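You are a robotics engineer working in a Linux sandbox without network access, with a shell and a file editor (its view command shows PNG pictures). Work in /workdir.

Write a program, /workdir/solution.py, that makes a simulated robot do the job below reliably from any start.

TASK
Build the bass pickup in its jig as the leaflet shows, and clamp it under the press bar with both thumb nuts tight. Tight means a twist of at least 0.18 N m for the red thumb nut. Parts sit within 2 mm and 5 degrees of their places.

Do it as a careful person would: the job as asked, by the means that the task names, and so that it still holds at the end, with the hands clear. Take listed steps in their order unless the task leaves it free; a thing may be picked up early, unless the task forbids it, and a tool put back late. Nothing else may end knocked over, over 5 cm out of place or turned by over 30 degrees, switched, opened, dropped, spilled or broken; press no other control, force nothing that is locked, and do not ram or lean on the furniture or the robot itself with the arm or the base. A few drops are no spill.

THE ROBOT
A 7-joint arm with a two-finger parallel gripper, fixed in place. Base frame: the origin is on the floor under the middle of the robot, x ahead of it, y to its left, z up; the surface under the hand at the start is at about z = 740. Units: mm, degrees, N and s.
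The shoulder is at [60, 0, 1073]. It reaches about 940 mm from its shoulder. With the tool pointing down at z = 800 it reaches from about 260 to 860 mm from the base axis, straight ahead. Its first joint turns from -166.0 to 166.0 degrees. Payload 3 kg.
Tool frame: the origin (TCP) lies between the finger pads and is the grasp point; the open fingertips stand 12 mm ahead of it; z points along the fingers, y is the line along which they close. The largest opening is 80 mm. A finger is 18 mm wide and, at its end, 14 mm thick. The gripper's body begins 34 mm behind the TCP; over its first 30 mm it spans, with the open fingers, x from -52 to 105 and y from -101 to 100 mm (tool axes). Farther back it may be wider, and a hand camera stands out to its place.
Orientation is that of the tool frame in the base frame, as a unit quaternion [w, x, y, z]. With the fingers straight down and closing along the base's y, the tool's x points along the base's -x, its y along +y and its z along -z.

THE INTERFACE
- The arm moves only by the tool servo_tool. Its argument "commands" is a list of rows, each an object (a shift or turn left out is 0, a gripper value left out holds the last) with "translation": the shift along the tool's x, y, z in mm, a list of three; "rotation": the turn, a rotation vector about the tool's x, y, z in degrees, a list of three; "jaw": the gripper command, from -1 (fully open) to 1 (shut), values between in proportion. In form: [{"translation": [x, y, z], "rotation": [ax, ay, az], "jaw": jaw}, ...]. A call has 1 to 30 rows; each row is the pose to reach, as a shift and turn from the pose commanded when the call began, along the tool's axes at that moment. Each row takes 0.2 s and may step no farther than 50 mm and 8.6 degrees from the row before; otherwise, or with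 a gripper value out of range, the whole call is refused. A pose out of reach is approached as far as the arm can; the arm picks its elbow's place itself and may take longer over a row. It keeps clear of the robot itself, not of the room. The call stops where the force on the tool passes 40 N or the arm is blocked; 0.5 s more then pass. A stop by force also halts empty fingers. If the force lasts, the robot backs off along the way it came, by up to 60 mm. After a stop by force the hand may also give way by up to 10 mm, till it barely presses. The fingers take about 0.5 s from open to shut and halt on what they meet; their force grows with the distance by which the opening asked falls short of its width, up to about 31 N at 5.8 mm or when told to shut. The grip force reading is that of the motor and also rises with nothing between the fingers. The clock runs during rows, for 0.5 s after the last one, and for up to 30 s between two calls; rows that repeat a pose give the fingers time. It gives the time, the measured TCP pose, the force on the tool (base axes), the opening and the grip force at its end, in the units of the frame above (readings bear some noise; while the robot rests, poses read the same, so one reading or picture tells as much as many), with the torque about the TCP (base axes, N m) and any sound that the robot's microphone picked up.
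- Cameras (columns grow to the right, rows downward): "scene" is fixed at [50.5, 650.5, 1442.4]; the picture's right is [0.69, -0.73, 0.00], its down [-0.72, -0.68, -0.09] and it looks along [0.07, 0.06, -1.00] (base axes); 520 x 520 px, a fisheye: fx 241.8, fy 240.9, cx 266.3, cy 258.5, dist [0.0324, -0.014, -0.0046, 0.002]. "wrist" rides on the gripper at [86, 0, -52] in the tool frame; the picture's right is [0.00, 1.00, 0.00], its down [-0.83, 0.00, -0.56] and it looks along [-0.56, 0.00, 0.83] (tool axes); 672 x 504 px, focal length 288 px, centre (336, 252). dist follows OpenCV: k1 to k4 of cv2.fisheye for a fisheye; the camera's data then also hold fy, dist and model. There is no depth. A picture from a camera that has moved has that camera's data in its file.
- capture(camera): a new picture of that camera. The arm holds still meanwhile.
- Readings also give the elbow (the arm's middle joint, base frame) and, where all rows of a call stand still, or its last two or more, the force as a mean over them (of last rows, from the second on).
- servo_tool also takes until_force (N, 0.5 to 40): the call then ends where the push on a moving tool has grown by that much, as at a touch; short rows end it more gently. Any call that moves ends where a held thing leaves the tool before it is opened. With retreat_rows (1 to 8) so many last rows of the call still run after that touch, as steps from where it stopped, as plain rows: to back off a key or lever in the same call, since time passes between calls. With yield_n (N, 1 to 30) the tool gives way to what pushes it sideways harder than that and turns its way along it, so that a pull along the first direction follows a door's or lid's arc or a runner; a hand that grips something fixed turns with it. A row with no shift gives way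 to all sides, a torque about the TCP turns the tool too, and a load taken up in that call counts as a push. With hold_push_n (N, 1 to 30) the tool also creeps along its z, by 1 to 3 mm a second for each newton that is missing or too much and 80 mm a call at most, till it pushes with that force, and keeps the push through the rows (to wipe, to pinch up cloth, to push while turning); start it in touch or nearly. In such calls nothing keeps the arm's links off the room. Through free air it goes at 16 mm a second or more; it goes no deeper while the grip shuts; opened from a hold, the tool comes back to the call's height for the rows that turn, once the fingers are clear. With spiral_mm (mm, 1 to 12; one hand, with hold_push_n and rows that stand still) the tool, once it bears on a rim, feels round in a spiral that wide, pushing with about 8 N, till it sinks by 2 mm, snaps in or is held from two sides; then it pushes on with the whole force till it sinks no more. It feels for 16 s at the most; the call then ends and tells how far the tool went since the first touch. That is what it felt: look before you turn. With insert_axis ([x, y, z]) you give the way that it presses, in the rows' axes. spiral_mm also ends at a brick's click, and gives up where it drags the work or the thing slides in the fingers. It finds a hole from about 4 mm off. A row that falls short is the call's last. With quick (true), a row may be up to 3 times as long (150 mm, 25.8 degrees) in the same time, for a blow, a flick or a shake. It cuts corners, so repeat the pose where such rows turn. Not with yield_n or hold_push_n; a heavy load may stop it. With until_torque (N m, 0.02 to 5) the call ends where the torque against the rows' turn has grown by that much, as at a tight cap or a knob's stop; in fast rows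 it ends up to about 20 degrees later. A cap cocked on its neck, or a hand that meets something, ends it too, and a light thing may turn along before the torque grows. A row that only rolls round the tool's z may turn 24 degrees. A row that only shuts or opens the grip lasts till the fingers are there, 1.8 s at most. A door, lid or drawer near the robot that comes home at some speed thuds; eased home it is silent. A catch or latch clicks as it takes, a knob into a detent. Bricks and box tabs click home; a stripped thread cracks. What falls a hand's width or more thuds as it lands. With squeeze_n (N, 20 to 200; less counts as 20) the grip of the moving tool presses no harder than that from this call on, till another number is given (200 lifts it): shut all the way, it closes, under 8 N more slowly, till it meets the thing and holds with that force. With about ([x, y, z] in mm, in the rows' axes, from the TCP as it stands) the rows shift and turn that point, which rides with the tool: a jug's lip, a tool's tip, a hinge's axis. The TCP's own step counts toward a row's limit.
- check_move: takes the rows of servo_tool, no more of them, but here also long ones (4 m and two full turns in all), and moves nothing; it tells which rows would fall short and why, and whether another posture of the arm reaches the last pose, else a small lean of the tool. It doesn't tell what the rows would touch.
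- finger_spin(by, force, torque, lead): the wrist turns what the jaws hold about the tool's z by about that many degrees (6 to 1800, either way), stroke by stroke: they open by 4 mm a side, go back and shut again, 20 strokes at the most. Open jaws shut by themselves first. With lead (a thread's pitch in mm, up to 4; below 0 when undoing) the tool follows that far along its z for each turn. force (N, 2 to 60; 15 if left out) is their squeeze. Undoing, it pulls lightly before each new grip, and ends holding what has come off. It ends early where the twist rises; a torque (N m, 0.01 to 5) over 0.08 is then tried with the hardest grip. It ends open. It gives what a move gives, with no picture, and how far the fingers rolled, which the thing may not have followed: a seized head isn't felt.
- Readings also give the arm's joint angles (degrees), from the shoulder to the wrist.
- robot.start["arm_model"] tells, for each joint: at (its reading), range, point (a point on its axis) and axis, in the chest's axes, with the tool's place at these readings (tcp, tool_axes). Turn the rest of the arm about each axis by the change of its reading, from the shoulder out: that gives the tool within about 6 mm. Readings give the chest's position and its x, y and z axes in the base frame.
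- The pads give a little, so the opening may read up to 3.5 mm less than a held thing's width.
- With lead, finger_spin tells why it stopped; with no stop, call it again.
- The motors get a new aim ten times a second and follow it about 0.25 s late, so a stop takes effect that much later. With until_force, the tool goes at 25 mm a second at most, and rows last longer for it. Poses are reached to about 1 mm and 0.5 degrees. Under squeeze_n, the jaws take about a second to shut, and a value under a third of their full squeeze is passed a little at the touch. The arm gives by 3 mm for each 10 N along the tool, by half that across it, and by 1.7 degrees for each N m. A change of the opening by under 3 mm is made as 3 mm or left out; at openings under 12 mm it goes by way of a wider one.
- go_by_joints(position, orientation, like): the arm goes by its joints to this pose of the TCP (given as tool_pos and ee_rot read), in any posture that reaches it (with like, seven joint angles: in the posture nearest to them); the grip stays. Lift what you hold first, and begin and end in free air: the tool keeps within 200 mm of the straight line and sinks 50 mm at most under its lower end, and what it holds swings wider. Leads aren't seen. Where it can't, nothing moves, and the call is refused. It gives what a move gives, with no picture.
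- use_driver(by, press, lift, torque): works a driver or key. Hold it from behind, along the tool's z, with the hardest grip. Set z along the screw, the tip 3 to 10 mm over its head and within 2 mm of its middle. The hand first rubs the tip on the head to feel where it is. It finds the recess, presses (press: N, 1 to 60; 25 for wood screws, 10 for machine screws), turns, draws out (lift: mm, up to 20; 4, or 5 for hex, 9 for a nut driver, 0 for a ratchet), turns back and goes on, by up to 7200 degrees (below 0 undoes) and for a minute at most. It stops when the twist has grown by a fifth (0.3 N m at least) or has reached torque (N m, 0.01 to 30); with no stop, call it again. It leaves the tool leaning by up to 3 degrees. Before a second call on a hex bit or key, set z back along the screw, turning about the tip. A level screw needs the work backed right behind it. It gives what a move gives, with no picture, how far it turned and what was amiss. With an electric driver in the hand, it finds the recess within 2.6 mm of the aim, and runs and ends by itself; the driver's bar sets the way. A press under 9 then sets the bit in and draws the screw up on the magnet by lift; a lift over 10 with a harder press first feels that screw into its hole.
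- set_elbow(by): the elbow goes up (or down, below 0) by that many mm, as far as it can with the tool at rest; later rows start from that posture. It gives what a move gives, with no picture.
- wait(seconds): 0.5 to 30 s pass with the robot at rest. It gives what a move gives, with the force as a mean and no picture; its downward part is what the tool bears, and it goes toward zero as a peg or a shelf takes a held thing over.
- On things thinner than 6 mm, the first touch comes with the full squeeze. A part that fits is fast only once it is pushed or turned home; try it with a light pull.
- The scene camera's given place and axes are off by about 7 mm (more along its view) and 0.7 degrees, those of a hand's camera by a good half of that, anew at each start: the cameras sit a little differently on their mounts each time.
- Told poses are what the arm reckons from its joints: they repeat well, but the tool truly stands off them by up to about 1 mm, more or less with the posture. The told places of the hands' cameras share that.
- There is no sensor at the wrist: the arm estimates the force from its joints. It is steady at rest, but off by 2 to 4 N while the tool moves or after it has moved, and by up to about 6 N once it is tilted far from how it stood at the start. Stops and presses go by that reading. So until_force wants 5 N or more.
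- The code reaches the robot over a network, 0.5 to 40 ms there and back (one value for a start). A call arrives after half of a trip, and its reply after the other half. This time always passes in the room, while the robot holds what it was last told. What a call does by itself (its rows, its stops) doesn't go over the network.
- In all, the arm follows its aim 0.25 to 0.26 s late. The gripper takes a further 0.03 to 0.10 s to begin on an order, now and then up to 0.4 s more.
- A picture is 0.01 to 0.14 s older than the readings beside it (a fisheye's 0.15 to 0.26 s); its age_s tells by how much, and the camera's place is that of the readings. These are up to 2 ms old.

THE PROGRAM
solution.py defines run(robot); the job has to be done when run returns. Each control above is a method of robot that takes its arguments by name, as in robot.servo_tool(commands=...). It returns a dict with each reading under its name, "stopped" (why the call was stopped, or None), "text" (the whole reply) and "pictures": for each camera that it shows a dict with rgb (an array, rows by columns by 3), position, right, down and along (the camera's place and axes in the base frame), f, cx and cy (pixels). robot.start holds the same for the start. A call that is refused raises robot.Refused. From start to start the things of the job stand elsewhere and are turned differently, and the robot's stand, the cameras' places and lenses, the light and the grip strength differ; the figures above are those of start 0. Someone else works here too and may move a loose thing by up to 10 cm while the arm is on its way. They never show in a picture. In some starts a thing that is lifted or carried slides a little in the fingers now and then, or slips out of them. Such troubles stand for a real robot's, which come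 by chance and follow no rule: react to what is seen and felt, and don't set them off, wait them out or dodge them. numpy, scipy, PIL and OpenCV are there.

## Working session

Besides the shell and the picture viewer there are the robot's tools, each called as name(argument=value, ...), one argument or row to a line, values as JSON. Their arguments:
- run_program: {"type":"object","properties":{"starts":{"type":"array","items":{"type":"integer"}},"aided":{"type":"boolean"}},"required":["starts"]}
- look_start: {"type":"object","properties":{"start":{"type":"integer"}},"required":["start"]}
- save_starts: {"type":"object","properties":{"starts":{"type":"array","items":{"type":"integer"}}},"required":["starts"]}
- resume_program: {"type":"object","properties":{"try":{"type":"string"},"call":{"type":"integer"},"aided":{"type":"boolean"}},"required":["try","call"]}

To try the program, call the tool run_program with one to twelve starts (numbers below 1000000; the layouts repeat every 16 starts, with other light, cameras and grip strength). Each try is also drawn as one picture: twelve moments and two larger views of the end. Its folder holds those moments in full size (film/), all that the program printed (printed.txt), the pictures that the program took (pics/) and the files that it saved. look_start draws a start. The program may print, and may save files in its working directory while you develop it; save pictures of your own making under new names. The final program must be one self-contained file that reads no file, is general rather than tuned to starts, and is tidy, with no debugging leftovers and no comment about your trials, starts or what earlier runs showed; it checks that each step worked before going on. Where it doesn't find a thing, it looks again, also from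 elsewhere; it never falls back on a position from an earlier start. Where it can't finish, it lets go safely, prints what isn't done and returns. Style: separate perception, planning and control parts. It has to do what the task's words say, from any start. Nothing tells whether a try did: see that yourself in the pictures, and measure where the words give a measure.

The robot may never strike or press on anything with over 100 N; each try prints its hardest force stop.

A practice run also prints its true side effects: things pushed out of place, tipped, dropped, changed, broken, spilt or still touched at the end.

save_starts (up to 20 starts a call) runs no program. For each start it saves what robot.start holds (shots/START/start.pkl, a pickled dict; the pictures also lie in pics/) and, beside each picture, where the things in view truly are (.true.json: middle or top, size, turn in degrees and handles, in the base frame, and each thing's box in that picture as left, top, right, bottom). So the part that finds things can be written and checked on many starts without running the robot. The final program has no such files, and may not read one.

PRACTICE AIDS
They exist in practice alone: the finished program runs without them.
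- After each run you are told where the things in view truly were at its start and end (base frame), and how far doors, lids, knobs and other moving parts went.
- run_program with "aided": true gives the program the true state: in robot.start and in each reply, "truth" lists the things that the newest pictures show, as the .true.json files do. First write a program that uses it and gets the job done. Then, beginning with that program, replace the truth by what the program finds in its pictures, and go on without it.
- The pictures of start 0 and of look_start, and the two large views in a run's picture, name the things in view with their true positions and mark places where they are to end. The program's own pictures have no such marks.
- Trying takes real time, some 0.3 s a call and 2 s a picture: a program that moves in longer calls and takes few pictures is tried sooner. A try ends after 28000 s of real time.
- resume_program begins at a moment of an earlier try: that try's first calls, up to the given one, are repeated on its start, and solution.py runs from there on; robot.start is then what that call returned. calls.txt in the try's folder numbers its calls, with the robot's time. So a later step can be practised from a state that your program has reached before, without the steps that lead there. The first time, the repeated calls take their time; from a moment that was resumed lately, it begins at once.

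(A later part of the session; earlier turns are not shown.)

```bash
cd /workdir; cat src/40_plan.py src/50_arm.py
```

```text
# How high above a part's foot the fingers end when it is taken to be fitted: low enough to hold it, high enough to
# set it in between its neighbours.
GRIP_HEIGHT = {PLATE: 0.6, COIL: 9.0, MAGNET: 11.0, COVER: 6.0, BAR: 3.0, NUT: 4.5}
LEANS = (0, 10, -10, 20, -20, 28, -28, 35, -35, 45, -45)
LEAST_GAP = 1.5
ROOMY = 9.0                       # a wider gap than this is no better
SAFE_HEIGHT = 27.0                # above the bench, a hand passes over any loose thing, wherever it has been put


@dataclass
class Grasp:
    tool: np.ndarray              # in the part's frame
    opening: float


def finger_edge(point, yaw, lean):
    """The tool pose at which the lowest edge of the fingertips lies at this point."""
    return pointing_down(point, yaw, lean) @ shift(-9 * np.sign(lean), 0, -FINGERTIP)


def grip(shape, height, offset=0.0, lean=0.0, roll=0.0, spare=14.0):
    """A grasp across a part, at offset along it, whose fingers end at this height over its foot."""
    opening = 2 * shape.half[1] + spare
    tool = shift(offset) @ turn(x=roll) @ pointing_down((0, 0, 0), 0, lean) @ shift(z=6 - FINGERTIP)
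    return Grasp(shift(z=height - lowest_point(hand_solids(tool, opening)[:2])) @ tool, opening)


@functools.cache
def fitting_grips(shape):
    """(drawback, grasp) pairs that are upright and near the middle, as fitting the part needs them."""
    return [(abs(x) + (14 - spare) / 2, grip(shape, GRIP_HEIGHT[shape], x, spare=spare))
            for x in (0, -3, 3) for spare in (14, 7)]


@functools.cache
def moving_grips(shape, propped):
    """(drawback, grasp) pairs that are good enough to carry the part elsewhere."""
    if shape is PLATE:
        heights, leans, rolls = (-1.5 if propped else GRIP_HEIGHT[PLATE],), (0,), (0,)
    elif shape.round:
        heights, leans, rolls = (2.5, 7.0, shape.height - 5), LEANS, (0,)
    else:
        most = math.degrees((shape.height - 6) / (2 * shape.half[1] + 22))
        heights, leans, rolls = (1.5,), LEANS, (0, -most / 2, most / 2, -most, most)
    offsets = (0, -4, 4) if shape.round else np.linspace(-1, 1, 7) * min(shape.half[0] - 12, 50)
    choices = [(abs(x) / (1 if shape.round else 8) + abs(lean) / 4 + abs(roll) / 3 + (14 - spare) / 2 + height / 8,
                grip(shape, height, x, lean, roll, spare))
               for height, x, lean, roll, spare in itertools.product(heights, offsets, leans, rolls, (14, 7))]
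    return [choice for choice in choices if apply(choice[1].tool, (0, 0, 6))[2] < max(shape.height + 1.5, 8)]


def as_gripped(shape, hold):
    """How a part comes to lie in the tool frame once the pads have centred it and turned it square to them."""
    up = hold[:3, 2]
    along = unit(np.cross([0, 1, 0], up))
    between_pads = apply(hold, np.clip(apply(inverse(hold), (0, 0, 6)), 0, shape.height) * [0, 0, 1])
    return frame(hold[:3, 3] - between_pads * [0, 1, 0], np.c_[along, np.cross(up, along), up])


def fit_for_fitting(held):
    """Whether a part is held upright, near its middle and high enough to be set into its seat."""
    tool = inverse(held.pose)
    tips = apply(tool, (0, 0, FINGERTIP))
    return (tilt_of(tool @ POINT_DOWN) < 4 and abs(tips[0]) < 5.5
            and GRIP_HEIGHT[held.shape] - (1.2 if held.shape is PLATE else 2.5) < tips[2] < held.shape.height)


class Planner:
    """Plans moves among the things that stay where they are."""

    def __init__(self, things, table_z):
        self.things, self.table_z = things, table_z
        self.room = Room(solids_of(things))

    def leeway(self, tool, opening):
        """How clear the hand is at this pose, coming from above; below zero where it can't get there."""
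        if arm_joints(tool) is None or arm_joints(shift(z=SAFE_HEIGHT) @ tool) is None:
            return -1.0
        hand = hand_solids(tool, opening)
        if lowest_point(hand[:2]) < self.table_z or lowest_point(hand[2:]) < self.table_z + 4:
            return -1.0
        return Room(hand).clearance(self.room, ROOMY)

    def best_grasp(self, thing, choices, least=LEAST_GAP):
        """Of these (drawback, grasp) pairs, each turned every way that the part allows, the roomiest, or None."""
        yaws = range(0, 360, 15 if thing.shape.round and tilt_of(thing.pose) < 45 else 180)
        best, best_merit = None, -math.inf
        for drawback, grasp in sorted(choices, key=lambda choice: choice[0]):
            if best_merit >= ROOMY - drawback - 1:
                break
            for tool in (turn(z=yaw) @ grasp.tool for yaw in yaws):
                leeway = self.leeway(thing.pose @ tool, grasp.opening)
                merit = leeway - drawback - abs(to_polar(thing.pose @ tool)[5] - 70) / 150
                if leeway >= least and merit > best_merit:
                    best, best_merit = Grasp(tool, grasp.opening), merit
        return best

    def fitting_grasp(self, thing, least=LEAST_GAP):
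        return self.best_grasp(thing, fitting_grips(thing.shape), least) if tilt_of(thing.pose) < 3 else None

    def moving_grasp(self, thing, least=LEAST_GAP):
        return self.best_grasp(thing, moving_grips(thing.shape, tilt_of(thing.pose) > 3), least)

    def lowest_hold(self, held, seat):
        """How high over its seat the held part is when the fingers can go no lower."""
        opening = 2 * held.shape.half[1] + 6
        return next(height for height in np.arange(0, 30, 0.25)
                    if Room(hand_solids(shift(z=height) @ seat @ inverse(held.pose), opening)).clearance(self.room) > 0.5
                    or held.shape is PLATE)

    def route(self, start, goal, opening, load=(), pace=ROW_SHIFT):
        """Poses from start to goal: up, round the base and down. load is the solids held, in the tool frame."""
        solids = [(np.eye(4), part) for part in swept_hand(opening)] + list(load)

        def moving(tool):
            return [(tool @ pose, a_box) for pose, a_box in solids]

        def raised(tool, height, radius):
            polar = to_polar(tool)
            polar[2] += max(0, self.table_z + height - lowest_point(moving(tool)))
            return [polar, np.r_[polar[0], min(polar[1], radius), polar[2:]]]

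        def free(tool):
            return lowest_point(moving(tool)) > self.table_z + SAFE_HEIGHT - 4 and Room(moving(tool)).clearance(self.room) > 5

        for radius, height in itertools.product((math.inf, 760, 700, 600, 500), (SAFE_HEIGHT + 2, 45, 75, 130)):
            leaving, arriving = raised(start, height, radius), raised(goal, height, radius)
            for upright in ((), (0,), (1,), (0, 1)):
                stops = [to_polar(start), *leaving, *arriving[::-1], to_polar(goal)]
                for k in upright:
                    stops[2 + k] = stops[2 + k] * [1, 1, 1, 0, 0, 1]
                legs = [sweep(a, b, 12) for a, b in itertools.pairwise(stops)]
                at_ease = [arm_joints(tool, 0.5) is not None for tool in itertools.chain([start], *legs)]
                if at_ease == sorted(at_ease) and at_ease[-1] and all(free(tool) for leg in legs[1:-1] for tool in leg):
                    return [tool for a, b in itertools.pairwise(stops) for tool in sweep(a, b, pace)]
        return None

    def free_place(self, thing, hold, outline):
        """A near pose within the outline at which the held part can be set down and taken again, or None."""
        tool, opening = thing.pose @ inverse(hold), 2 * thing.shape.half[1] + 10
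        grid = [(x, y) for x in range(0, 900, 20) for y in range(-600, 900, 20)
                if cv2.pointPolygonTest(outline, (x, y), True) > 0.5 * thing.shape.half[0]]
        for x, y in sorted(grid, key=lambda spot: math.dist(spot, thing.pose[:2, 3])):
            spot = level(x, y, self.table_z)
            if not 400 < radius_of(spot) < 770 or Room([(spot, slab(30, 30, 0, 19))]).clearance(self.room) < 0:
                continue
            poses = [spot @ turn(z=yaw) for yaw in range(0, 360, 30)]
            for pose in sorted(poses, key=lambda pose: np.linalg.norm(step_between(tool, pose @ inverse(hold))[3:])):
                pose = shift(z=max(0, self.table_z + 0.3 - lowest_point(hand_solids(pose @ inverse(hold), opening)))) @ pose
                placed = Thing(thing.shape, pose)
                if (self.leeway(pose @ inverse(hold), opening) > 6
                        and Room(placed.solids()).clearance(self.room) > 15 and self.fitting_grasp(placed, 8)):
                    return pose
        return None

    def slides(self, thing):
        """The ways along which a flat part can slide over the bench, as lists of shifts, the shortest first."""
        def gap(things, move):
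            flat = Thing(thing.shape, level(*thing.pose[:2, 3] + move, self.table_z, yaw_of(thing.pose)))
            return Room(flat.solids()[:1]).clearance(things)

        room = Room(solids_of(other for other in self.things if gap(Room(other.solids()), 0) > -1))
        least = min(5.0, gap(room, 0) - 0.5)
        steps = [step for step in itertools.product((-8, 0, 8), repeat=2) if any(step)]
        queue, reached = [(0.0, [(0, 0)], None)], set()
        while queue:
            cost, way, last = heapq.heappop(queue)
            if way[-1] not in reached and cost < 350:
                reached.add(way[-1])
                beside = gap(room, way[-1])
                if beside > least:
                    if gap(self.room, way[-1]) > 8:
                        yield np.array(way, float)
                    for step in steps:
                        more = math.hypot(*step) + max(0, 12 - beside) + 6 * (step != last)
                        heapq.heappush(queue, (cost + more, way + [(way[-1][0] + step[0], way[-1][1] + step[1])], step))

    def drag(self, thing):
        """Poses for the shut fingertips that slide a flat part to where it can be taken, or None."""
        ways = [way for way in self.slides(thing) if len(way) > 1]
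        for grasp_at, farthest, some in ((self.fitting_grasp, 775, ways), (self.moving_grasp, 840, ways[:80])):
            for way in some:
                there = Thing(thing.shape, level(*thing.pose[:2, 3] + way[-1], self.table_z, yaw_of(thing.pose)))
                poses = radius_of(there.pose) < farthest and grasp_at(there, 5) and self.pressing(thing, way)
                if poses:
                    return poses
        return None

    def pressing(self, thing, way):
        """Poses for the shut fingertips on a part's top as it slides that way, with the least lean, or None."""
        offsets = (0,) if thing.shape.round else np.array([0, -0.3, 0.3, -0.55, 0.55]) * thing.shape.half[0]
        for lean, x, yaw in itertools.product(LEANS, offsets, (0, 180, 45, -45, 135, 90)):
            points = apply(thing.pose, (x, 0, thing.shape.height)) + np.pad(way, ((0, 0), (0, 1)))
            poses = [finger_edge(point, bearing_of(thing.pose) + yaw, lean) for point in points]
            if all(self.leeway(shift(z=-1) @ tool, 0) > 2 for tool in poses):
                return poses
        return None


# ======================================================================================================================
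# Control
# ======================================================================================================================

class Setback(Exception):
    """A step didn't work; it can be tried again after a look round."""


class Stuck(Exception):
    """The job can't go on."""


STILL = np.zeros(6)
TOUCH_FORCE = 6.0


class Arm:
    """Moves the hand and keeps its latest readings."""

    def __init__(self, robot):
        self.robot, self.camera = robot, Camera()
        self.read(robot.start)

    def read(self, reply):
        w, x, y, z = reply['ee_rot']
        self.pose = frame(reply['tool_pos'], Rotation.from_quat([x, y, z, w]).as_matrix())
        self.opening, self.joints = reply['grip_width'], np.array(reply['joint angles'])
        self.force, self.torque = np.array(reply['contact_force']), np.array(reply['wrist_torque'])
        self.stopped, self.text = reply['stopped'], reply['text']

    def look(self):
        return View(self.robot.capture(camera='wrist')['pictures']['wrist'], self.pose, self.opening, self.camera)

    def send(self, steps, opening=None, **options):
        """One call, with rows given as steps from where the tool stands."""
        rows = [{'translation': step[:3].tolist(), 'rotation': step[3:].tolist()} for step in np.array(steps, float)]
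        if opening is not None:
            for row in rows:
                row['jaw'] = float(np.clip(1 - opening / 40, -1, 1))
        self.read(self.robot.servo_tool(commands=rows, **options))

    def follow(self, poses, opening=None, **options):
        """Goes through the poses, a row for each. Tells whether the arm got to the last one."""
        for first in range(0, len(poses), 27):
            part = poses[first:first + 27]
            part = line(self.pose, part[0], 48)[:-1][:3] + part
            self.send([step_between(self.pose, pose) for pose in part], opening, **options)
            if self.stopped or distance(self.pose, part[-1]) > 12:
                return False
        return True

    def move(self, poses, opening=None):
        """Goes through poses in free air."""
        if poses and not self.follow(poses + poses[-1:], opening):
            raise Setback(f'a move fell short ({self.stopped or "out of reach"})')

    def move_to(self, goal, opening=None, pace=20.0):
        self.move(line(self.pose, goal, pace), opening)

    def settle(self, goal, tolerance=0.5):
        for _ in range(2):
            if distance(self.pose, goal) > tolerance:
                self.move_to(goal)

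    def lower(self, depth, pace=1.0, force=TOUCH_FORCE):
        """Goes straight down by depth, or until the hand meets something. Gives how far it is short."""
        goal = shift(z=-depth) @ self.pose
        self.follow(line(self.pose, goal, pace), until_force=force)
        return self.pose[2, 3] - goal[2, 3]

    def rise(self, height, opening=None, pace=10.0):
        self.move_to(shift(z=height) @ self.pose, opening, pace)

    def set_opening(self, opening):
        self.send([STILL] * 3, opening)

    def downward(self):
        return (-self.pose[2, :3]).tolist()

    def feel_for_hole(self):
        self.send([STILL] * 2, hold_push_n=8, spiral_mm=3, insert_axis=self.downward())

    def slide(self, poses):
        """Goes through the poses while it presses down."""
        return self.follow(poses, hold_push_n=8, insert_axis=self.downward())

    def spin(self, torque):
        """Runs a nut down its thread for some turns. Tells whether its twist rose."""
        self.read(self.robot.finger_spin(by=1440, force=15, torque=torque, lead=1.0))
        return self.stopped is not None

    def twists(self, angle):
        """Turns the hand clockwise by this angle in six steps. Gives the twist that it reads after each."""
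        readings = []
        for _ in range(6):
            self.send([np.r_[0, 0, 0, 0, 0, angle / 6]] * 2)
            readings.append(self.torque[2])
        return readings

    def raise_elbow(self):
        """Puts the elbow back up, as planning takes it to be."""
        if abs(self.joints[2]) > 22:
            self.read(self.robot.set_elbow(by=300))
```

```bash
cd /workdir; cat src/60_job.py; cat dev/dbg.py
```

```text
# ======================================================================================================================
# The job
# ======================================================================================================================

@dataclass
class Step:
    shape: Shape
    base: int                     # the step whose part this one is set on, or None for the jig
    seat: np.ndarray              # in the frame of that part
    entry: float                  # how high over its seat the part comes clear of all that is below it


STEPS = ([Step(PLATE, None, shift(), 2.3)]
         + [Step(COIL, 0, shift(0, side * ROW_Y, PLATE.height), entry) for side, entry in ((1, 9.1), (-1, COIL.height))]
         + [Step(MAGNET, coil, shift(x), COIL.height) for coil in (1, 2) for x in BORE_X]
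         + [Step(COVER, 0, shift(z=PLATE.height), MAGNET.height),
            Step(BAR, None, shift(z=SLEEVE_TOP), STUD_TOP - SLEEVE_TOP)]
         + [Step(NUT, None, shift(side * STUD_X, 0, SLEEVE_TOP + BAR.height), 11.1) for side in SIDES])

# Tool poses in polar form from which the bench is seen; bearings count from the jig's.
SURVEY = ([(bearing, 400, 1020, 0, 0, 0) for bearing in (52, 17, -17, -52)]
          + [(bearing, 640, 980, 0, 0, 0) for bearing in (-62, -37, -12, 12, 37, 62)]
          + [(bearing, 740, 1000, 0, 0, 175) for bearing in (60, 36, 12, -12, -36, -60)])
# Yaw from the jig's bearing, lean and distance of the close views of the jig.
CLOSE_VIEWS = [(180, 5, 160), (180, -20, 170), (90, -25, 190), (90, 20, 170), (0, -10, 170), (0, 15, 160), (-70, -25, 190)]
CARRY_PACE = 25.0
# Where a part is offered to its seat, in turn, until it goes in.
PROBES = [(0, 0), (0, 0), (0.9, 0), (-0.9, 0), (0, 0.8), (0, -0.8), (1.7, 0), (-1.7, 0)]
TIGHT = 0.18                      # N m
TWIST_NOISE = 0.2                 # N m that the highest of a few readings may be too high
NUT_LOBE = 30.0                   # degrees from one lobe of a nut to the next
NUT_ON_THREAD = 6.0               # how high over the bar a nut is when its thread meets the stud's


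class Job:
    def __init__(self, robot):
        self.arm = Arm(robot)
        self.bench = self.outline = None
        self.held = None          # the part in the fingers, with its pose in the tool frame
        self.drift = np.eye(4)    # how far the arm's reckoning is off while the hand is over the jig

    # ---- Moving about ----

    def planner(self, without=None):
        return Planner(self.bench.things(without), self.bench.table_z)

    def go(self, goal, opening=None):
        """Takes the hand, and what it holds, to the goal by a clear way."""
        load, pace = (self.held.solids(), CARRY_PACE) if self.held else ((), ROW_SHIFT)
        poses = self.planner().route(self.arm.pose, goal, max(opening or 0, self.arm.opening), load, pace)
        if poses is None:
            raise Setback('there is no clear way for the hand')
        self.arm.move(poses, opening)

    def look_from_above(self, polar):
        """A view from high over the bench, where nothing is in the way."""
        self.arm.move(sweep(to_polar(self.arm.pose), np.array(polar, float)), 80)
        self.arm.raise_elbow()
        return self.arm.look()

    def look_from(self, poses):
        """Views from those of the poses that the hand can get to."""
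        views, planner = [], self.planner()
        for pose in poses:
            if planner.leeway(pose, 80) >= ROOMY and planner.route(self.arm.pose, pose, 80) is not None:
                self.go(pose, 80)
                views.append(self.arm.look())
        return views

    # ---- Finding things ----

    def find_jig(self):
        for radius, bearing in itertools.product((620, 450), (20, 45, 70, 95, -5, -30, -55, -80)):
            fit = fit_jig(self.look_from_above((bearing, radius, 980, 0, 0, 0)))
            if fit:
                return fit.pose
        raise Stuck('the jig is not to be found')

    def survey(self, bearing):
        return [self.look_from_above(np.add(polar, (bearing, 0, 0, 0, 0, 0))) for polar in SURVEY]

    def take_stock(self):
        """Finds the jig, calibrates the camera on it, and finds the leaflet and all loose things."""
        jig, views = self.find_jig(), []
        for aside in (0, 10, -8):
            views += self.survey(bearing_of(jig) + aside)
            far = best_views(views, JIG, jig, 8)
            rough = calibrate(self.arm.camera, far, jig)
            leaflet = rough is not None and find_leaflet(views, rough, rough[2, 3] - JIG_HEIGHT)
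            if leaflet:
                break
        else:
            raise Stuck('the jig and its leaflet are not clearly seen')
        self.bench = Bench(rough, leaflet)
        close = self.look_from([looking_at(rough[:3, 3], bearing_of(rough) + yaw, lean, away) for yaw, lean, away in CLOSE_VIEWS])
        jig = calibrate(self.arm.camera, far + close, rough)
        self.bench = Bench(rough if jig is None else jig, leaflet)
        self.bench.update(views, BENCH_AREA)
        self.outline = self.bench.outline()

    def look_around(self, place):
        """Brings what is known of the things round this place up to date."""
        poses = []
        for spin in (-70, 0, 90, 175):
            spots = [from_polar([bearing_of(place), min(radius_of(place), 760) - inward, self.bench.table_z + 190, 0, 0, spin])
                     for inward in (0, 50, 100)]
            poses += [pose for pose in spots if self.planner().leeway(pose, 80) >= ROOMY][:1]
        self.bench.update(self.look_from(poses), square(place[:3, 3], 150))

    def search_bench(self, shape):
        for aside in (-10, 8):
            self.go(from_polar([bearing_of(self.arm.pose), 500, 1000, 0, 0, 0]), 80)
            self.bench.update(self.survey(bearing_of(self.bench.jig.pose) + aside), BENCH_AREA)
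            if self.bench.lying_about(shape):
                return
        raise Stuck(f'no {shape.name} is to be found')

    def sight(self, thing):
        """Checks in a new picture that the thing is where it was, and sharpens its pose and those of its neighbours."""
        views = [self.arm.look()]
        if not self.bench.refit(thing, views):
            raise Setback(f'the {thing.shape.name} is no longer where it was')
        for other in self.bench.loose:
            if other is not thing and distance(other.pose, thing.pose) < 60 + other.shape.half[0] + thing.shape.half[0]:
                self.bench.refit(other, views, 1.0)

    # ---- Taking and moving parts ----

    def over(self, tool, opening, thing):
        """The tool pose raised until the fingers are just clear of the thing and of any other loose one."""
        top = max(apply(pose, corners(a_box))[:, 2].max() for pose, a_box in thing.solids())
        return shift(z=max(top + 6, self.bench.table_z + SAFE_HEIGHT) - lowest_point(hand_solids(tool, opening))) @ tool

    def take(self, thing, grasp):
        """Grips and lifts a loose thing. Tells whether it did, as a close look may show that the grasp won't do."""
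        arm, shape = self.arm, thing.shape
        self.go(self.over(thing.pose @ grasp.tool, grasp.opening, thing), grasp.opening)
        self.sight(thing)
        tool = thing.pose @ grasp.tool
        if self.planner(thing).leeway(tool, grasp.opening) < LEAST_GAP - 0.7:
            return False
        arm.settle(self.over(tool, grasp.opening, thing), 0.7)
        feel_bench = lowest_point(hand_solids(tool, grasp.opening)) < self.bench.table_z + 1
        if arm.lower(arm.pose[2, 3] - tool[2, 3], 2.0) > 2.5:
            raise Setback(f'the fingers met something beside the {shape.name}')
        self.sight(thing)
        tool = thing.pose @ grasp.tool
        if feel_bench:
            arm.settle(shift(z=0.7) @ tool, 1.0)
            arm.lower(4.0, 0.5)
            arm.rise(0.7)
        else:
            arm.settle(tool, 0.8)
        arm.set_opening(0)
        if not -4.5 < arm.opening - 2 * shape.half[1] < 1.5:
            raise Setback(f'the fingers missed the {shape.name}')
        self.bench.loose.remove(thing)
        self.held = Thing(shape, as_gripped(shape, inverse(arm.pose) @ thing.pose))
        arm.rise(SAFE_HEIGHT + 2)
        self.measure_hold(arm.look(), 3.0 if tilt_of(inverse(POINT_DOWN) @ grasp.tool) > 3 else 1.0)
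        return True

    def measure_hold(self, view, sway=1.0):
        hold = fit_hold(self.held, view, sway)
        if hold is None:
            raise Setback(f'the {self.held.shape.name} is not seen in the fingers')
        self.held.pose = hold

    def let_go(self):
        self.arm.set_opening(self.arm.opening + 8)
        thing, self.held = Thing(self.held.shape, self.arm.pose @ self.held.pose), None
        return thing

    def set_down(self):
        """Sets the held part down at a free place."""
        arm, hold = self.arm, self.held.pose
        place = self.planner().free_place(Thing(self.held.shape, arm.pose @ hold), hold, self.outline)
        if place is None:
            raise Stuck(f'there is no free place for the {self.held.shape.name}')
        self.go(shift(z=8) @ place @ inverse(hold))
        arm.lower(11.0)
        thing = self.let_go()
        thing.pose = level(*thing.pose[:2, 3], self.bench.table_z, yaw_of(thing.pose))
        self.bench.loose.append(thing)
        arm.rise(SAFE_HEIGHT)

    def drag(self, thing, poses):
        """Slides a flat thing over the bench under the shut fingertips."""
        arm, planned = self.arm, thing.pose
        self.go(self.over(poses[0], 0, thing), 50)
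        self.sight(thing)
        if distance(thing.pose, planned) > 4:
            return
        arm.set_opening(0)
        arm.lower(arm.pose[2, 3] - poses[0][2, 3] - 4, 2.0)
        if not -5 < arm.lower(8.0) - 4 < 4:
            raise Setback(f'the fingertips did not land on the {thing.shape.name}')
        way = [shift(z=arm.pose[2, 3] - poses[0][2, 3]) @ pose for pose in poses]
        arm.slide([pose for a, b in itertools.pairwise(way) for pose in line(a, b, 5)])
        thing.pose = level(*(thing.pose + arm.pose - poses[0])[:2, 3], self.bench.table_z, yaw_of(thing.pose))
        arm.rise(SAFE_HEIGHT)
        self.look_around(thing.pose)

    def bring_out(self, things):
        """Takes one of these things, or else drags one to where it can be taken. Tells whether there was a way."""
        for choose in (Planner.fitting_grasp, Planner.moving_grasp):
            for thing in things:
                grasp = choose(self.planner(thing), thing)
                if grasp:
                    self.take(thing, grasp)
                    return True
        for thing in things:
            poses = thing.shape is not MAGNET and self.planner(thing).drag(thing)
            if poses:
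                self.drag(thing, poses)
                return True
        return False

    def fetch(self, shape):
        """Gets a part of this shape into the fingers, held as fitting it needs."""
        for _ in range(8):
            if not self.bench.lying_about(shape):
                self.search_bench(shape)
            self.arm.raise_elbow()
            things = sorted(self.bench.lying_about(shape), key=lambda thing: distance(thing.pose, self.bench.jig.pose))
            neighbours = sorted((other for other in self.bench.loose if other.shape in PARTS and other not in things),
                                key=lambda other: distance(other.pose, things[0].pose))
            if not self.bring_out(things) and not self.bring_out(neighbours[:1]):
                raise Stuck(f'the {shape.name} is out of reach')
            if self.held and self.held.shape is shape and fit_for_fitting(self.held):
                return
            if self.held:
                self.set_down()
        raise Setback(f'no good hold of the {shape.name}')

    # ---- Fitting parts ----

    def seat_of(self, step):
        return (self.bench.jig if step.base is None else self.bench.built[step.base]).pose @ step.seat

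    def look_at_jig(self):
        """A picture over the jig. Where it shows the fence, it also tells how far the arm's reckoning is off here."""
        view, jig = self.arm.look(), self.bench.jig
        held = [Thing(self.held.shape, view.tool @ self.held.pose)] if self.held else []
        solids = jig.solids()[2:] + solids_of(self.bench.built + held)
        fit = fit_pose(JIG, self.drift @ jig.pose, [view], (0.7, 0.7, 0.5, 0, 0, 0.2), solids, search=False)
        if fit.quality > 0.7 and fit.share > 0.15:
            self.drift = fit.pose @ inverse(jig.pose)
        return view

    def line_up(self, pose):
        """Brings the held part to this pose over the jig, by sight."""
        self.measure_hold(self.look_at_jig())
        self.arm.settle(self.drift @ pose @ inverse(self.held.pose), 0.45)

    def height_over(self, seat):
        return (inverse(self.drift @ seat) @ self.arm.pose @ self.held.pose)[2, 3]

    def insert(self, step):
        """Lowers the held part into its seat, as far as the fingers can go."""
        arm, seat = self.arm, self.seat_of(step)
        hover = seat @ shift(z=step.entry + 2.5)
        self.go(shift(z=6) @ self.drift @ hover @ inverse(self.held.pose))
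        arm.move_to(self.drift @ hover @ inverse(self.held.pose))
        for attempt, aside in enumerate(PROBES):
            self.line_up(hover @ shift(*aside))
            end = NUT_ON_THREAD if step.shape is NUT else self.planner().lowest_hold(self.held, seat)
            arm.lower(self.height_over(seat) - end + (2.0 if end < 1 or step.shape is NUT else 0))
            if self.height_over(seat) > end + 1.2:
                arm.lower(self.height_over(seat) - end + 0.5)
            if self.height_over(seat) > end + 1.2 and attempt and step.shape is not MAGNET:
                arm.feel_for_hole()
            if self.height_over(seat) < end + 1.2:
                return
            arm.move_to(self.drift @ hover @ inverse(self.held.pose), pace=5.0)
        raise Setback(f'the {step.shape.name} did not go in')

    def look_at_seat(self, step, proud):
        """Fits the step's part to a picture of its seat, over which it may stand proud by about that much."""
        seat, shape = self.seat_of(step), step.shape
        self.go(shift(z=max(shape.height, 14) + FINGERTIP + 22) @ seat @ POINT_DOWN, 80)
        self.bench.built.append(Thing(shape, seat))
        view = self.look_at_jig()
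        self.bench.built.pop()
        spread = (0.4, 0.4, proud, 0, 0, 0) if shape.round else (0.5, 0.5, proud, 1, 1, 0.5)
        solids = solids_of(self.bench.things())
        fit = fit_pose(shape, self.drift @ seat, [view], spread, solids)
        if abs(step_between(self.drift @ seat, fit.pose)[2]) < 1.5 and shape is not NUT and fit.quality > 0.4:
            flat = fit_pose(shape, self.drift @ seat, [view], (0.3, 0.3, 0, 0, 0, 0 if shape.round else 0.3), solids, search=False)
            fit = flat if flat.quality > fit.quality - 0.1 else fit
        return Fit(inverse(self.drift) @ fit.pose, fit.quality)

    def seen_in_place(self, step):
        """The pose of the step's part if a picture shows it in its seat, else None."""
        fit = self.look_at_seat(step, 2.0)
        off = step_between(self.seat_of(step), fit.pose)
        return fit.pose if fit.quality > 0.4 and np.linalg.norm(off[:3]) < 1.8 and np.linalg.norm(off[3:]) < 3 else None

    def straddle(self, nut, spin):
        """Puts the open fingers round a nut that sits on its stud."""
        grasp = grip(NUT, GRIP_HEIGHT[NUT])
        tool = from_polar(np.r_[to_polar(self.drift @ nut @ grasp.tool)[:3], 0, 0, spin])
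        self.go(shift(z=NUT.height) @ tool, grasp.opening)
        if self.arm.lower(NUT.height, 2.0) > 2.5:
            raise Setback('the fingers met something beside the thumb nut')

    def screw_on(self, step):
        """Runs the held nut down until it bears on the bar."""
        seat, self.held = self.seat_of(step), None
        for _ in range(4):
            for _ in range(3):
                if self.arm.spin(TIGHT + 0.07):
                    break
            fit = self.look_at_seat(step, 4.0)
            height = step_between(seat, fit.pose)[2]
            log('nut height', round(height, 1))
            if fit.quality < 0.4 or height < 1:
                return
            self.straddle(seat @ shift(z=height), 90)

    def tighten(self, nut):
        """Turns a nut with the hardest grip, a lobe at a time, until its twist is surely over what counts as tight.

        Once the pads slip, the twist peaks at each lobe. Single readings are coarse, so lobes are averaged.
        """
        arm, idle = self.arm, []
        for _ in range(5):
            self.straddle(nut.pose, 185)
            idle += arm.twists(NUT_LOBE) + arm.twists(NUT_LOBE)
            arm.set_opening(0)
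            lobes, surely = [], 0.0
            while surely < TIGHT and to_polar(arm.pose)[5] > -70:
                lobes.append(arm.twists(NUT_LOBE))
                twist = np.mean(lobes, axis=0).max() - np.mean(idle)
                surely = twist - TWIST_NOISE / math.sqrt(len(lobes))
            log('twist', round(twist, 2), len(lobes), np.round((np.mean(lobes, axis=0) - np.mean(idle)) * 100), re.findall('gripper_force.*', arm.text))
            arm.set_opening(arm.opening + 14)
            if surely >= TIGHT:
                break
        return twist

    def recover(self):
        """Frees the hand after a setback, and looks where things are now."""
        arm, place = self.arm, self.arm.pose
        if self.held and arm.opening < 2 * self.held.shape.half[1] - 4.5:
            self.held = None
        if not self.held:
            arm.set_opening(min(80, arm.opening + 8) if arm.opening > 5 else 14)
        arm.follow(line(arm.pose, shift(z=SAFE_HEIGHT) @ arm.pose, 10))
        if self.held:
            self.set_down()
        self.look_around(place)

    def build(self, step):
        """Fits one part, and tries again after any setback."""
        for attempt in range(10):
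            try:
                if attempt:
                    self.recover()
                pose = self.seen_in_place(step) if attempt else None
                if pose is None:
                    self.fetch(step.shape)
                    self.insert(step)
                    self.screw_on(step) if step.shape is NUT else self.let_go()
                    pose = self.seen_in_place(step)
                if pose is None:
                    raise Setback(f'the {step.shape.name} is not seen in its place')
                self.bench.built.append(Thing(step.shape, pose))
                return
            except Setback as setback:
                print(f'Trying again: {setback}.')
        raise Stuck(f'the {step.shape.name} could not be fitted')

    def withdraw(self):
        self.arm.follow(line(self.arm.pose, shift(z=100) @ self.arm.pose, 15))


def run(robot):
    job = Job(robot)
    try:
        job.take_stock()
        for step in STEPS:
            job.build(step)
        for nut in job.bench.built[-2:]:
            job.tighten(nut)
        print('The pickup is built and clamped.')
    except Stuck as stuck:
        print(f'Not done: {stuck}.')
    job.withdraw()
import pickle, re, time, traceback
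np.set_printoptions(precision=1, suppress=True, linewidth=220)
_log = open('log.txt', 'w'); _n = [0]; _depth = [0]; _calls = [0]
def log(*a): print(' ' * _depth[0], *a, file=_log, flush=True)
def _short(x):
    if isinstance(x, Thing): return f'{x.shape.name}@{x.pose[:3, 3]}/y{yaw_of(x.pose):.0f}/t{tilt_of(x.pose):.0f}'
    if isinstance(x, Shape): return x.name
    if isinstance(x, Step): return x.shape.name
    if isinstance(x, Grasp): return f'G{x.tool[:3, 3]} y{yaw_of(x.tool @ POINT_DOWN):.0f} t{tilt_of(x.tool @ POINT_DOWN):.0f} o{x.opening:.0f}'
    if isinstance(x, np.ndarray) and x.shape == (4, 4): return str(x[:3, 3])
    if isinstance(x, (float, np.floating)): return f'{x:.1f}'
    if isinstance(x, (list, tuple)): return f'[{len(x)}]'
    if isinstance(x, View): return 'view'
    return str(x)[:30]
def _wrap(cls, name):
    f = getattr(cls, name)
    def g(self, *a, **k):
        log(f'{name}({", ".join(map(_short, a))}) #{_calls[0]}'); _depth[0] += 1
        try:
            r = f(self, *a, **k)
            if r is not None and not isinstance(r, list): log('->', _short(r))
            return r
        except Exception as e:
            if not hasattr(e, 'told'): e.told = 1; log('!!', repr(e))
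            raise
        finally: _depth[0] -= 1
    setattr(cls, name, g)
for _m in 'take_stock look_around search_bench take set_down drag insert seen_in_place screw_on recover build let_go tighten press_home twist_on'.split():
    if hasattr(Job, _m): _wrap(Job, _m)
for _m in 'lower feel_for_hole slide spin'.split(): _wrap(Arm, _m)
_settle = Arm.settle
def settle(self, goal, *a, **k):
    before = self.pose; _settle(self, goal, *a, **k)
    if traceback.extract_stack(limit=2)[0].name == 'line_up': log('lined', step_between(goal, before)[[0, 1, 5]], step_between(goal, self.pose)[[0, 1, 3, 4, 5]]); self.lined = goal
Arm.settle = settle
_lower = Arm.lower
def lower(self, *a, **k):
    r = _lower(self, *a, **k)
    if traceback.extract_stack(limit=2)[0].name == 'insert': log('aside', step_between(self.lined, self.pose)[[0, 1, 3, 4, 5]])
    return r
Arm.lower = lower
_look = Arm.look
def look(self):
    v = _look(self); _calls[0] += 1; v.n = _n[0]; _n[0] += 1
    pickle.dump(dict(png=cv2.imencode('.png', v.image.astype(np.uint8))[1], f=v.focal, cx=v.centre[0] + .5, cy=v.centre[1] + .5, tool=v.tool, opening=v.opening, mount=v.camera.mount), open(f'v_{v.n:03d}.pkl', 'wb'))
    return v
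Arm.look = look
_read = Arm.read
def read(self, reply):
    _read(self, reply); _calls[0] += 1 if hasattr(self, 'began') else 0; self.began = 1
    extra = [l for l in self.text.split('\n') if ': [' not in l and not l.startswith(('time_s', 'grip_width', 'gripper_force', 'chest'))]
    if extra or self.stopped: log('   *', f"t{reply['time_s']:.0f}", self.pose[:3, 3], 'F', self.force, 'o', self.opening, str(extra)[:260])
Arm.read = read
_fit = fit_pose
def fit_pose(shape, guess, views, spread, solids=(), search=True):
    r = _fit(shape, guess, views, spread, solids, search)
    who = traceback.extract_stack(limit=2)[0].name
    if who in ('look_at_seat', 'look_at_jig') or (who == 'fit_hold' and (spread[1] < 0.45 or r.quality > 0.6)) or (who == 'refit' and spread[0] > 1.5):
        log(f'fit {who} v{getattr(views[0], "n", -1)} {shape.name} q{r.quality:.2f} s{r.share:.2f}', step_between(guess, r.pose))
    return r
_update = Bench.update
def update(self, views, area):
    before = list(self.loose); _update(self, views, area)
    same = lambda t, ts: any(u.shape is t.shape and distance(u.pose, t.pose) < 4 for u in ts)
    log('update', [v.n for v in views][::max(1, len(views) - 1)], 'new:', [_short(t) for t in self.loose if not same(t, before)], 'gone:', [_short(t) for t in before if not same(t, self.loose)])
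Bench.update = update
_elbow = Arm.raise_elbow
def raise_elbow(self):
    j, p = self.joints, self.pose; _elbow(self)
    if j is not self.joints: log('elbow', j, self.joints, step_between(p, self.pose)[:3])
Arm.raise_elbow = raise_elbow
_run = run
def run(robot):
    t = time.time()
    try: _run(robot)
    except Exception: log(traceback.format_exc()); raise
    finally: print('real time %.0f s, %d calls, %d pictures' % (time.time() - t, _calls[0], _n[0]))
```

```bash
cd /workdir; cat dev/t11.py; echo ------; cat dev/t17.py; echo -----; cat dev/util.py; echo ----; cat dev/rebuild.py; echo ---; cat dev/lg.sh; cat dev/build.py; ls runs/015_start29 | head -20; nproc
```

```text
import sys; sys.path.insert(0,'dev')
from util import *; m=load_lib(globals()); import inv, time
np.set_printoptions(precision=0,suppress=True,linewidth=200)
old=dict(m.__dict__); exec(open('/tmp/old_reach.py').read(),old)
if len(sys.argv)<2:
  for p in ([10,600,760,0,0,70],[10,600,760,10,15,170],[50,800,760,20,-20,-60],[0,330,760,0,0,70],[0,740,760,0,-35,0]): print(old['arm_joints'](from_polar(np.array(p,float))),arm_joints(from_polar(np.array(p,float))))
for s in (range(16) if len(sys.argv)<2 else map(int,sys.argv[1:])):
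    ts=inv.things(s); jig=ts[0].pose; tz=jig[2,3]-JIG_HEIGHT; t0=time.time(); msg=''
    outline=cv2.convexHull(np.vstack([apply(t.pose,corners(t.shape.boxes[0]))[:,:2] for t in ts if t.shape is not LEAFLET]).astype(np.float32))
    jig=facing_like(jig,turn(z=bearing_of(jig)+45))
    for shape in PARTS:
        while (c:=[t for t in ts if t.shape is shape]):
            P={t:Planner([o for o in ts if o is not t],tz) for t in c}
            G={t:P[t].fitting_grasp(t) for t in c}
            th=min(c,key=lambda t:G[t] is None); p=P[th]; g=G[th]
            over=jig@shift(z=50)@grip(shape,5).tool
            if g is None:
                g=p.moving_grasp(th); d=p.drag(th) if shape is not MAGNET and not g else None
                msg+=f'\n   {shape.name} r{radius_of(th.pose):.0f}'
                if g:
                    tool=th.pose@g.tool; hold=inverse(g.tool); pl=p.free_place(th,hold,outline)
                    msg+=f' shift[{g.tool[:3,3]} {step_between(POINT_DOWN,turn(z=-yaw_of(g.tool@POINT_DOWN))@g.tool)[3:5]} lee {p.leeway(tool,g.opening):.0f}/{g.opening:.0f} {p.route(over,tool,g.opening) is not None}'
                    if pl is not None: msg+=f' to r{radius_of(pl):.0f} d{distance(pl,th.pose):.0f} {p.route(tool,pl@g.tool,10,[(hold,b) for b in shape.boxes]) is not None}]'
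                    else: msg+=' NOPLACE]'
                if d: msg+=f' drag[{len(d)} {distance(d[0],d[-1]):.0f} {to_polar(d[0])[3:]} {Planner(ts,tz).route(over,d[0],0) is not None}]'
                if not g and not d: msg+=' NONE'
            else:
                tool=th.pose@g.tool
                if p.route(over,tool,g.opening) is None or p.route(tool,over,g.opening,[(inverse(g.tool),b) for b in shape.boxes]) is None: msg+=f'\n   {shape.name} NOROUTE'
            ts.remove(th)
    print(s,'%.0fs'%(time.time()-t0),msg,flush=True)
------
import sys; sys.path.insert(0,'dev')
from util import *; m=load_lib(globals()); import inv
np.set_printoptions(precision=1,suppress=True,linewidth=200)
S=dict(inv.S,leaflet=LEAFLET)
for name,ts in (('inv',inv.things(13)),('run',[Thing(S[n],p) for n,p in pickle.load(open('runs/015_start29/bench.pkl','rb'))])):
    coil=max((t for t in ts if t.shape is COIL),key=lambda t:t.pose[0,3]); leaf=[t for t in ts if t.shape is LEAFLET][0]
    P=Planner([t for t in ts if t is not coil],739.9); print(name,coil.pose[:3,3],leaf.pose[:3,3],yaw_of(leaf.pose))
    L=sorted(((P.leeway(coil.pose@turn(z=y)@g.tool,g.opening),y,g.tool[:3,3],step_between(POINT_DOWN,g.tool)[3:],g.opening) for d,g in moving_grips(COIL,False) for y in (0,180)),key=lambda l:-l[0])
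    for l in L[:4]: print(l)
    ways=[w for w in P.slides(coil) if len(w)>1]; print(len(ways), P.drag(coil) is not None)
    for lean in LEANS: print(lean,[round(max(P.leeway(finger_edge(apply(coil.pose,(x,0,13)),bearing_of(coil.pose)+yaw,lean),0) for x in (0,-24,24)),1) for yaw in range(-90,200,30)])
-----
import glob, pickle, sys, numpy as np, cv2
sys.path.insert(0, '/workdir/dev')
from sheet import sheet
def source(names=None):
    return ''.join(open(f).read() for f in sorted(glob.glob('/workdir/src/*.py')) if names is None or any(n in f for n in names))
def load_lib(g):
    import types
    m = types.ModuleType('lib'); sys.modules['lib'] = m
    open('/tmp/lib.py', 'w').write(source())
    exec(compile(source(), '/tmp/lib.py', 'exec'), m.__dict__)
    g.update({k: v for k, v in m.__dict__.items() if not k.startswith('__')}); return m
def draw(view, things, scale=3, margin=25, solids=(), gamma=0.8, full=False, text=None):
    import lib
    pts = [lib.Edges(view, s, p, solids).pixels for s, p in things]
    allp = np.vstack(pts) if pts else np.zeros((0, 2))
    if full or not len(allp): lo, hi = np.array([0, 0]), np.array([672, 504])
    else: lo = np.maximum(allp.min(0) - margin, 0).astype(int); hi = np.minimum(allp.max(0) + margin, [672, 504]).astype(int)
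    im = cv2.resize((255 * (view.image[lo[1]:hi[1], lo[0]:hi[0]].clip(0, 255) / 255) ** gamma).astype(np.uint8), None, fx=scale, fy=scale, interpolation=cv2.INTER_CUBIC)
    for k, uv in enumerate(pts):
        for a in (uv - lo + 0.5) * scale - 0.5: cv2.circle(im, (int(a[0] * 16), int(a[1] * 16)), int(8 + 5 * scale), [(0, 255, 0), (255, 0, 255), (0, 255, 255)][k % 3], -1, cv2.LINE_AA, 4)
    if text: cv2.putText(im, text, (3, 14), 0, 0.5, (255, 255, 0), 1, cv2.LINE_AA)
    return im
def load_view(path, camera=None):
    import lib
    d = pickle.load(open(path, 'rb'))
    if 'png' in d: d['rgb'] = cv2.imdecode(d['png'], 1)
    if camera is None:
        camera = lib.Camera(); camera.mount = d['mount']
    return lib.View(d, d['tool'], d['opening'], camera)
----
import sys; sys.path.insert(0,'/workdir/dev')
from util import *; m=load_lib(globals())
for run in sorted(glob.glob(f'runs/{sys.argv[1]}*')):
    import re
    first=int(re.search(r'fit refit v(\d+)',open(run+'/log.txt').read()).group(1))
    fs=sorted(glob.glob(run+'/v_*.pkl'))[:first+1]; cam=load_view(fs[-1]).camera
    vs=[load_view(f,cam) for f in fs[:-1]]
    far=[v for v in vs if v.tool[2,3]>970]; near=[v for v in vs if v.tool[2,3]<=970]
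    jig=next(f for f in map(fit_jig,near[::-1]) if f).pose; jig=level(*jig[:2,3],756.3,yaw_of(jig))
    b=Bench(jig,find_leaflet(far[-16:],jig,739.9)); b.update(far[-16:],BENCH_AREA)
    pickle.dump([(t.shape.name,t.pose) for t in b.things()],open(run+'/bench.pkl','wb')); print(run,len(b.things()),b.fixed[1].pose[:3,3].round(),round(yaw_of(b.fixed[1].pose),1),flush=True)
---
#!/bin/bash
# lg.sh run [from] [to]
sed -e "s/, 'stops so far[^']*'//; s/'stops so far[^']*'\(, \)\?//" runs/$1*/log.txt | grep -v "\[\]$\|look_at_jig\|elbow\|far as the arm can: row 1'\]" | sed -e 's/(the readings are from after the stop); the commanded pose is now the measured one//; s/^ *//; s/the force on the tool changed by as much as was asked; the commanded pose now lies on the row.s line, as far along as the tool got/touch/; s/stopped: the twist at the wrist rose to the torque asked for/twist/' | awk '/^->/{printf " %s", $0; next}{printf "\n%s", $0}' | cut -c1-${W:-170} | sed -n "${2:-1},${3:-2000}p"
"""build.py [extra.py ...]: solution.py = src/*.py + extras"""
import sys; sys.path.insert(0,'/workdir/dev')
from util import source
open('/workdir/solution.py','w').write(source()+''.join('\n\n'+open(f).read() for f in sys.argv[1:]))
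compile(open('/workdir/solution.py').read(),'solution.py','exec')
bench.pkl
calls.txt
film
film.png
log.txt
pics
printed.txt
solution.py
v_000.pkl
v_001.pkl
v_002.pkl
v_003.pkl
v_004.pkl
v_005.pkl
v_006.pkl
v_007.pkl
v_008.pkl
v_009.pkl
v_010.pkl
v_011.pkl
2
```

View /workdir/start0/pics/000_scene.png

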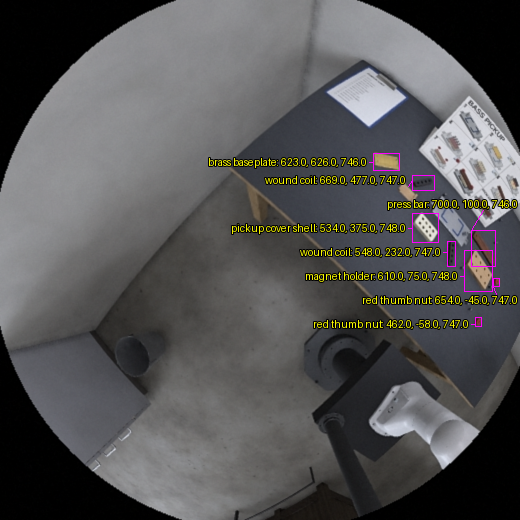

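```bash
cd /workdir; W=200 dev/lg.sh 015_start30 1 70; cat runs/015_start30/printed.txt | head -20
```

```text
take_stock() #0
build(baseplate) #55
take(baseplate@[265.7 462.7 746.1]/y64/t7, G[-0.   0.  10.5] y0 t0 o65) #56
fit refit v25 baseplate q0.92 s1.00 [ 1.1 -0.4 -0.3 -1.4  0.4 -0.2]
lower(24.7, 2.0) #60 -> -0.1
fit refit v26 baseplate q0.84 s1.00 [-0.8  0.3 -0.2 -0.1 -0.6  0. ]
* t121 [265.8 461.4 784.3] F [0.9 1.1 0.1] o 0.0 ['stopped in row 4: the held thing left the tool; the commanded pose is now the measured one']
!! Setback('a move fell short (stopped in row 4: the held thing left the tool; the commanded pose is now the measured one)')
recover() #65
look_around([265.8 461.4 784.3]) #67
update [27, 30] new: ['baseplate@[266.4 464.6 740. ]/y63/t0', 'plate rest@[265.2 538.7 739.8]/y177/t0'] gone: ['plate rest@[264.  529.9 739.6]/y167/t0']
seen_in_place(baseplate) #75
fit look_at_seat v31 baseplate q0.48 s0.88 [ 0.1  0.  -0.5  0.1  0.   0. ]
fit look_at_seat v31 baseplate q0.48 s0.88 [-0.3  0.  -0.   0.   0.   0. ] -> [526.8 526.5 756.3]
build(coil) #77
take(coil@[410.6 447.  739.6]/y27/t0, G[ 0. -0. 21.] y180 t0 o36) #77
fit refit v32 coil q0.82 s1.00 [-0.6 -0.2  0.3 -0.   0.   0. ]
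lower(17.4, 2.0) #81 -> 0.2
fit refit v33 coil q0.78 s1.00 [-0.2  0.2  0.2 -0.   0.   0.2]
fit fit_hold v34 coil q0.89 s0.93 [-0.4 -0.  -0.2  0.1 -0.1  0.3] -> True
insert(coil) #87
fit fit_hold v35 coil q0.92 s0.93 [ 0.1 -0.  -0.1 -0.   0.   0. ]
lined [0.9 0.7 0.1] [ 0.2 -0.5 -0.3 -0.1  0.1]
lower(13.1) #92 -> 0.2
aside [ 0.2 -0.5 -0.3 -0.1  0.1]
let_go() #93 -> coil@[519.4 518.6 757.5]/y135/t0
seen_in_place(coil) #94
fit look_at_seat v36 coil q0.92 s1.00 [-0.2 -1.2 -3.4  0.9  0.1 -0.8]
recover() #96
look_around([518.5 519.1 807. ]) #98
seen_in_place(coil) #106
fit look_at_seat v41 coil q0.94 s1.00 [-0.2 -1.2 -3.4  0.8  0.1 -0.8]
take(coil@[392.4 679.8 739.9]/y142/t0, G[-0.  0. 21.] y0 t0 o36) #108
fit refit v42 coil q0.85 s1.00 [-0.4 -0.2 -0.1 -0.   0.  -0.3]
lower(18.4, 2.0) #110 -> -0.1
fit refit v43 coil q0.85 s1.00 [-0.1  0.1  0.1  0.  -0.  -0.1]
fit fit_hold v44 coil q0.93 s0.94 [-0.1 -0.  -0.1  0.   0.  -0.4] -> True
insert(coil) #115
fit fit_hold v45 coil q0.92 s0.94 [ 0. -0. -0. -0. -0.  0.]
lined [0.2 0.5 0.1] [-0.3 -0.6  0.2 -0.1  0.1]
lower(13.6) #120
* t201 [518.6 519.3 790.9] F [ 2.1 -2.5  0.6] o 21.0 ["stopped in row 6: touch"] -> 12.5
aside [-0.5 -0.4  0.2 -0.1  0.1]
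lower(11.0) #121
* t203 [518.6 519.3 790.9] F [ 2.4 -2.7  0.5] o 21.0 ["stopped in row 5: touch"] -> 11.0
aside [-0.5 -0.4  0.2 -0.1  0.1]
fit fit_hold v46 coil q0.90 s0.94 [ 0.  -0.   0.   0.   0.   0.1]
lined [0.3 0.5 0.1] [ 0.   0.1  0.2 -0.   0.1]
lower(13.8) #125
* t206 [519.1 519.3 790.9] F [ 2.2 -2.6  0.4] o 21.0 ["stopped in row 6: touch"] -> 12.6
aside [-0.3 -0.6  0.2 -0.   0.1]
lower(11.1) #126
* t208 [519.1 519.1 790.8] F [ 2.1 -2.2  0.3] o 21.0 ["stopped in row 5: touch"] -> 11.0
aside [-0.1 -0.5  0.2 -0.   0.1]
feel_for_hole() #127
fit fit_hold v47 coil q0.89 s0.92 [ 0.9  0.   0.4  0.1 -0.5  0.3]
lined [ 1.7 -0.1 -1.2] [ 0.5 -1.2 -0.3  0.3 -0.1]
lower(13.6) #132
* t230 [519.5 519.4 790.1] F [ 0.6 -0.7  0.2] o 21.0 ["stopped in row 6: touch"] -> 12.4
aside [ 0.1 -1.   0.1 -0.  -0.2]
lower(10.9) #133
* t231 [519.5 519.5 790. ] F [ 0.2 -0.6 -0.2] o 21.0 ["stopped in row 5: touch"] -> 10.8
aside [ 0.1 -1.1  0.1  0.1 -0.2]
feel_for_hole() #134
fit fit_hold v48 coil q0.91 s0.92 [-0.1 -0.   0.2  0.1 -0.5  0.1]
lined [ 0.3 -0.9 -1.1] [-0.4  0.5 -0.   0.  -0.1]
lower(12.5) #139
* t253 [520.5 517.8 790. ] F [ 1.3 -1.3  0.4] o 21.0 ["stopped in row 6: touch"] -> 12.2
aside [ 0.3 -0.5 -0.  -0.2 -0.1]
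Trying again: a move fell short (stopped in row 4: the held thing left the tool; the commanded pose is now the measured one).
Trying again: the coil is not seen in its place.
Trying again: the coil did not go in.
Trying again: the coil did not go in.
Trying again: the coil did not go in.
Trying again: the coil did not go in.
Trying again: the coil did not go in.
Trying again: the coil did not go in.
Trying again: the coil is not seen in its place.
Not done: no coil is to be found.
real time 2805 s, 680 calls, 180 pictures
```

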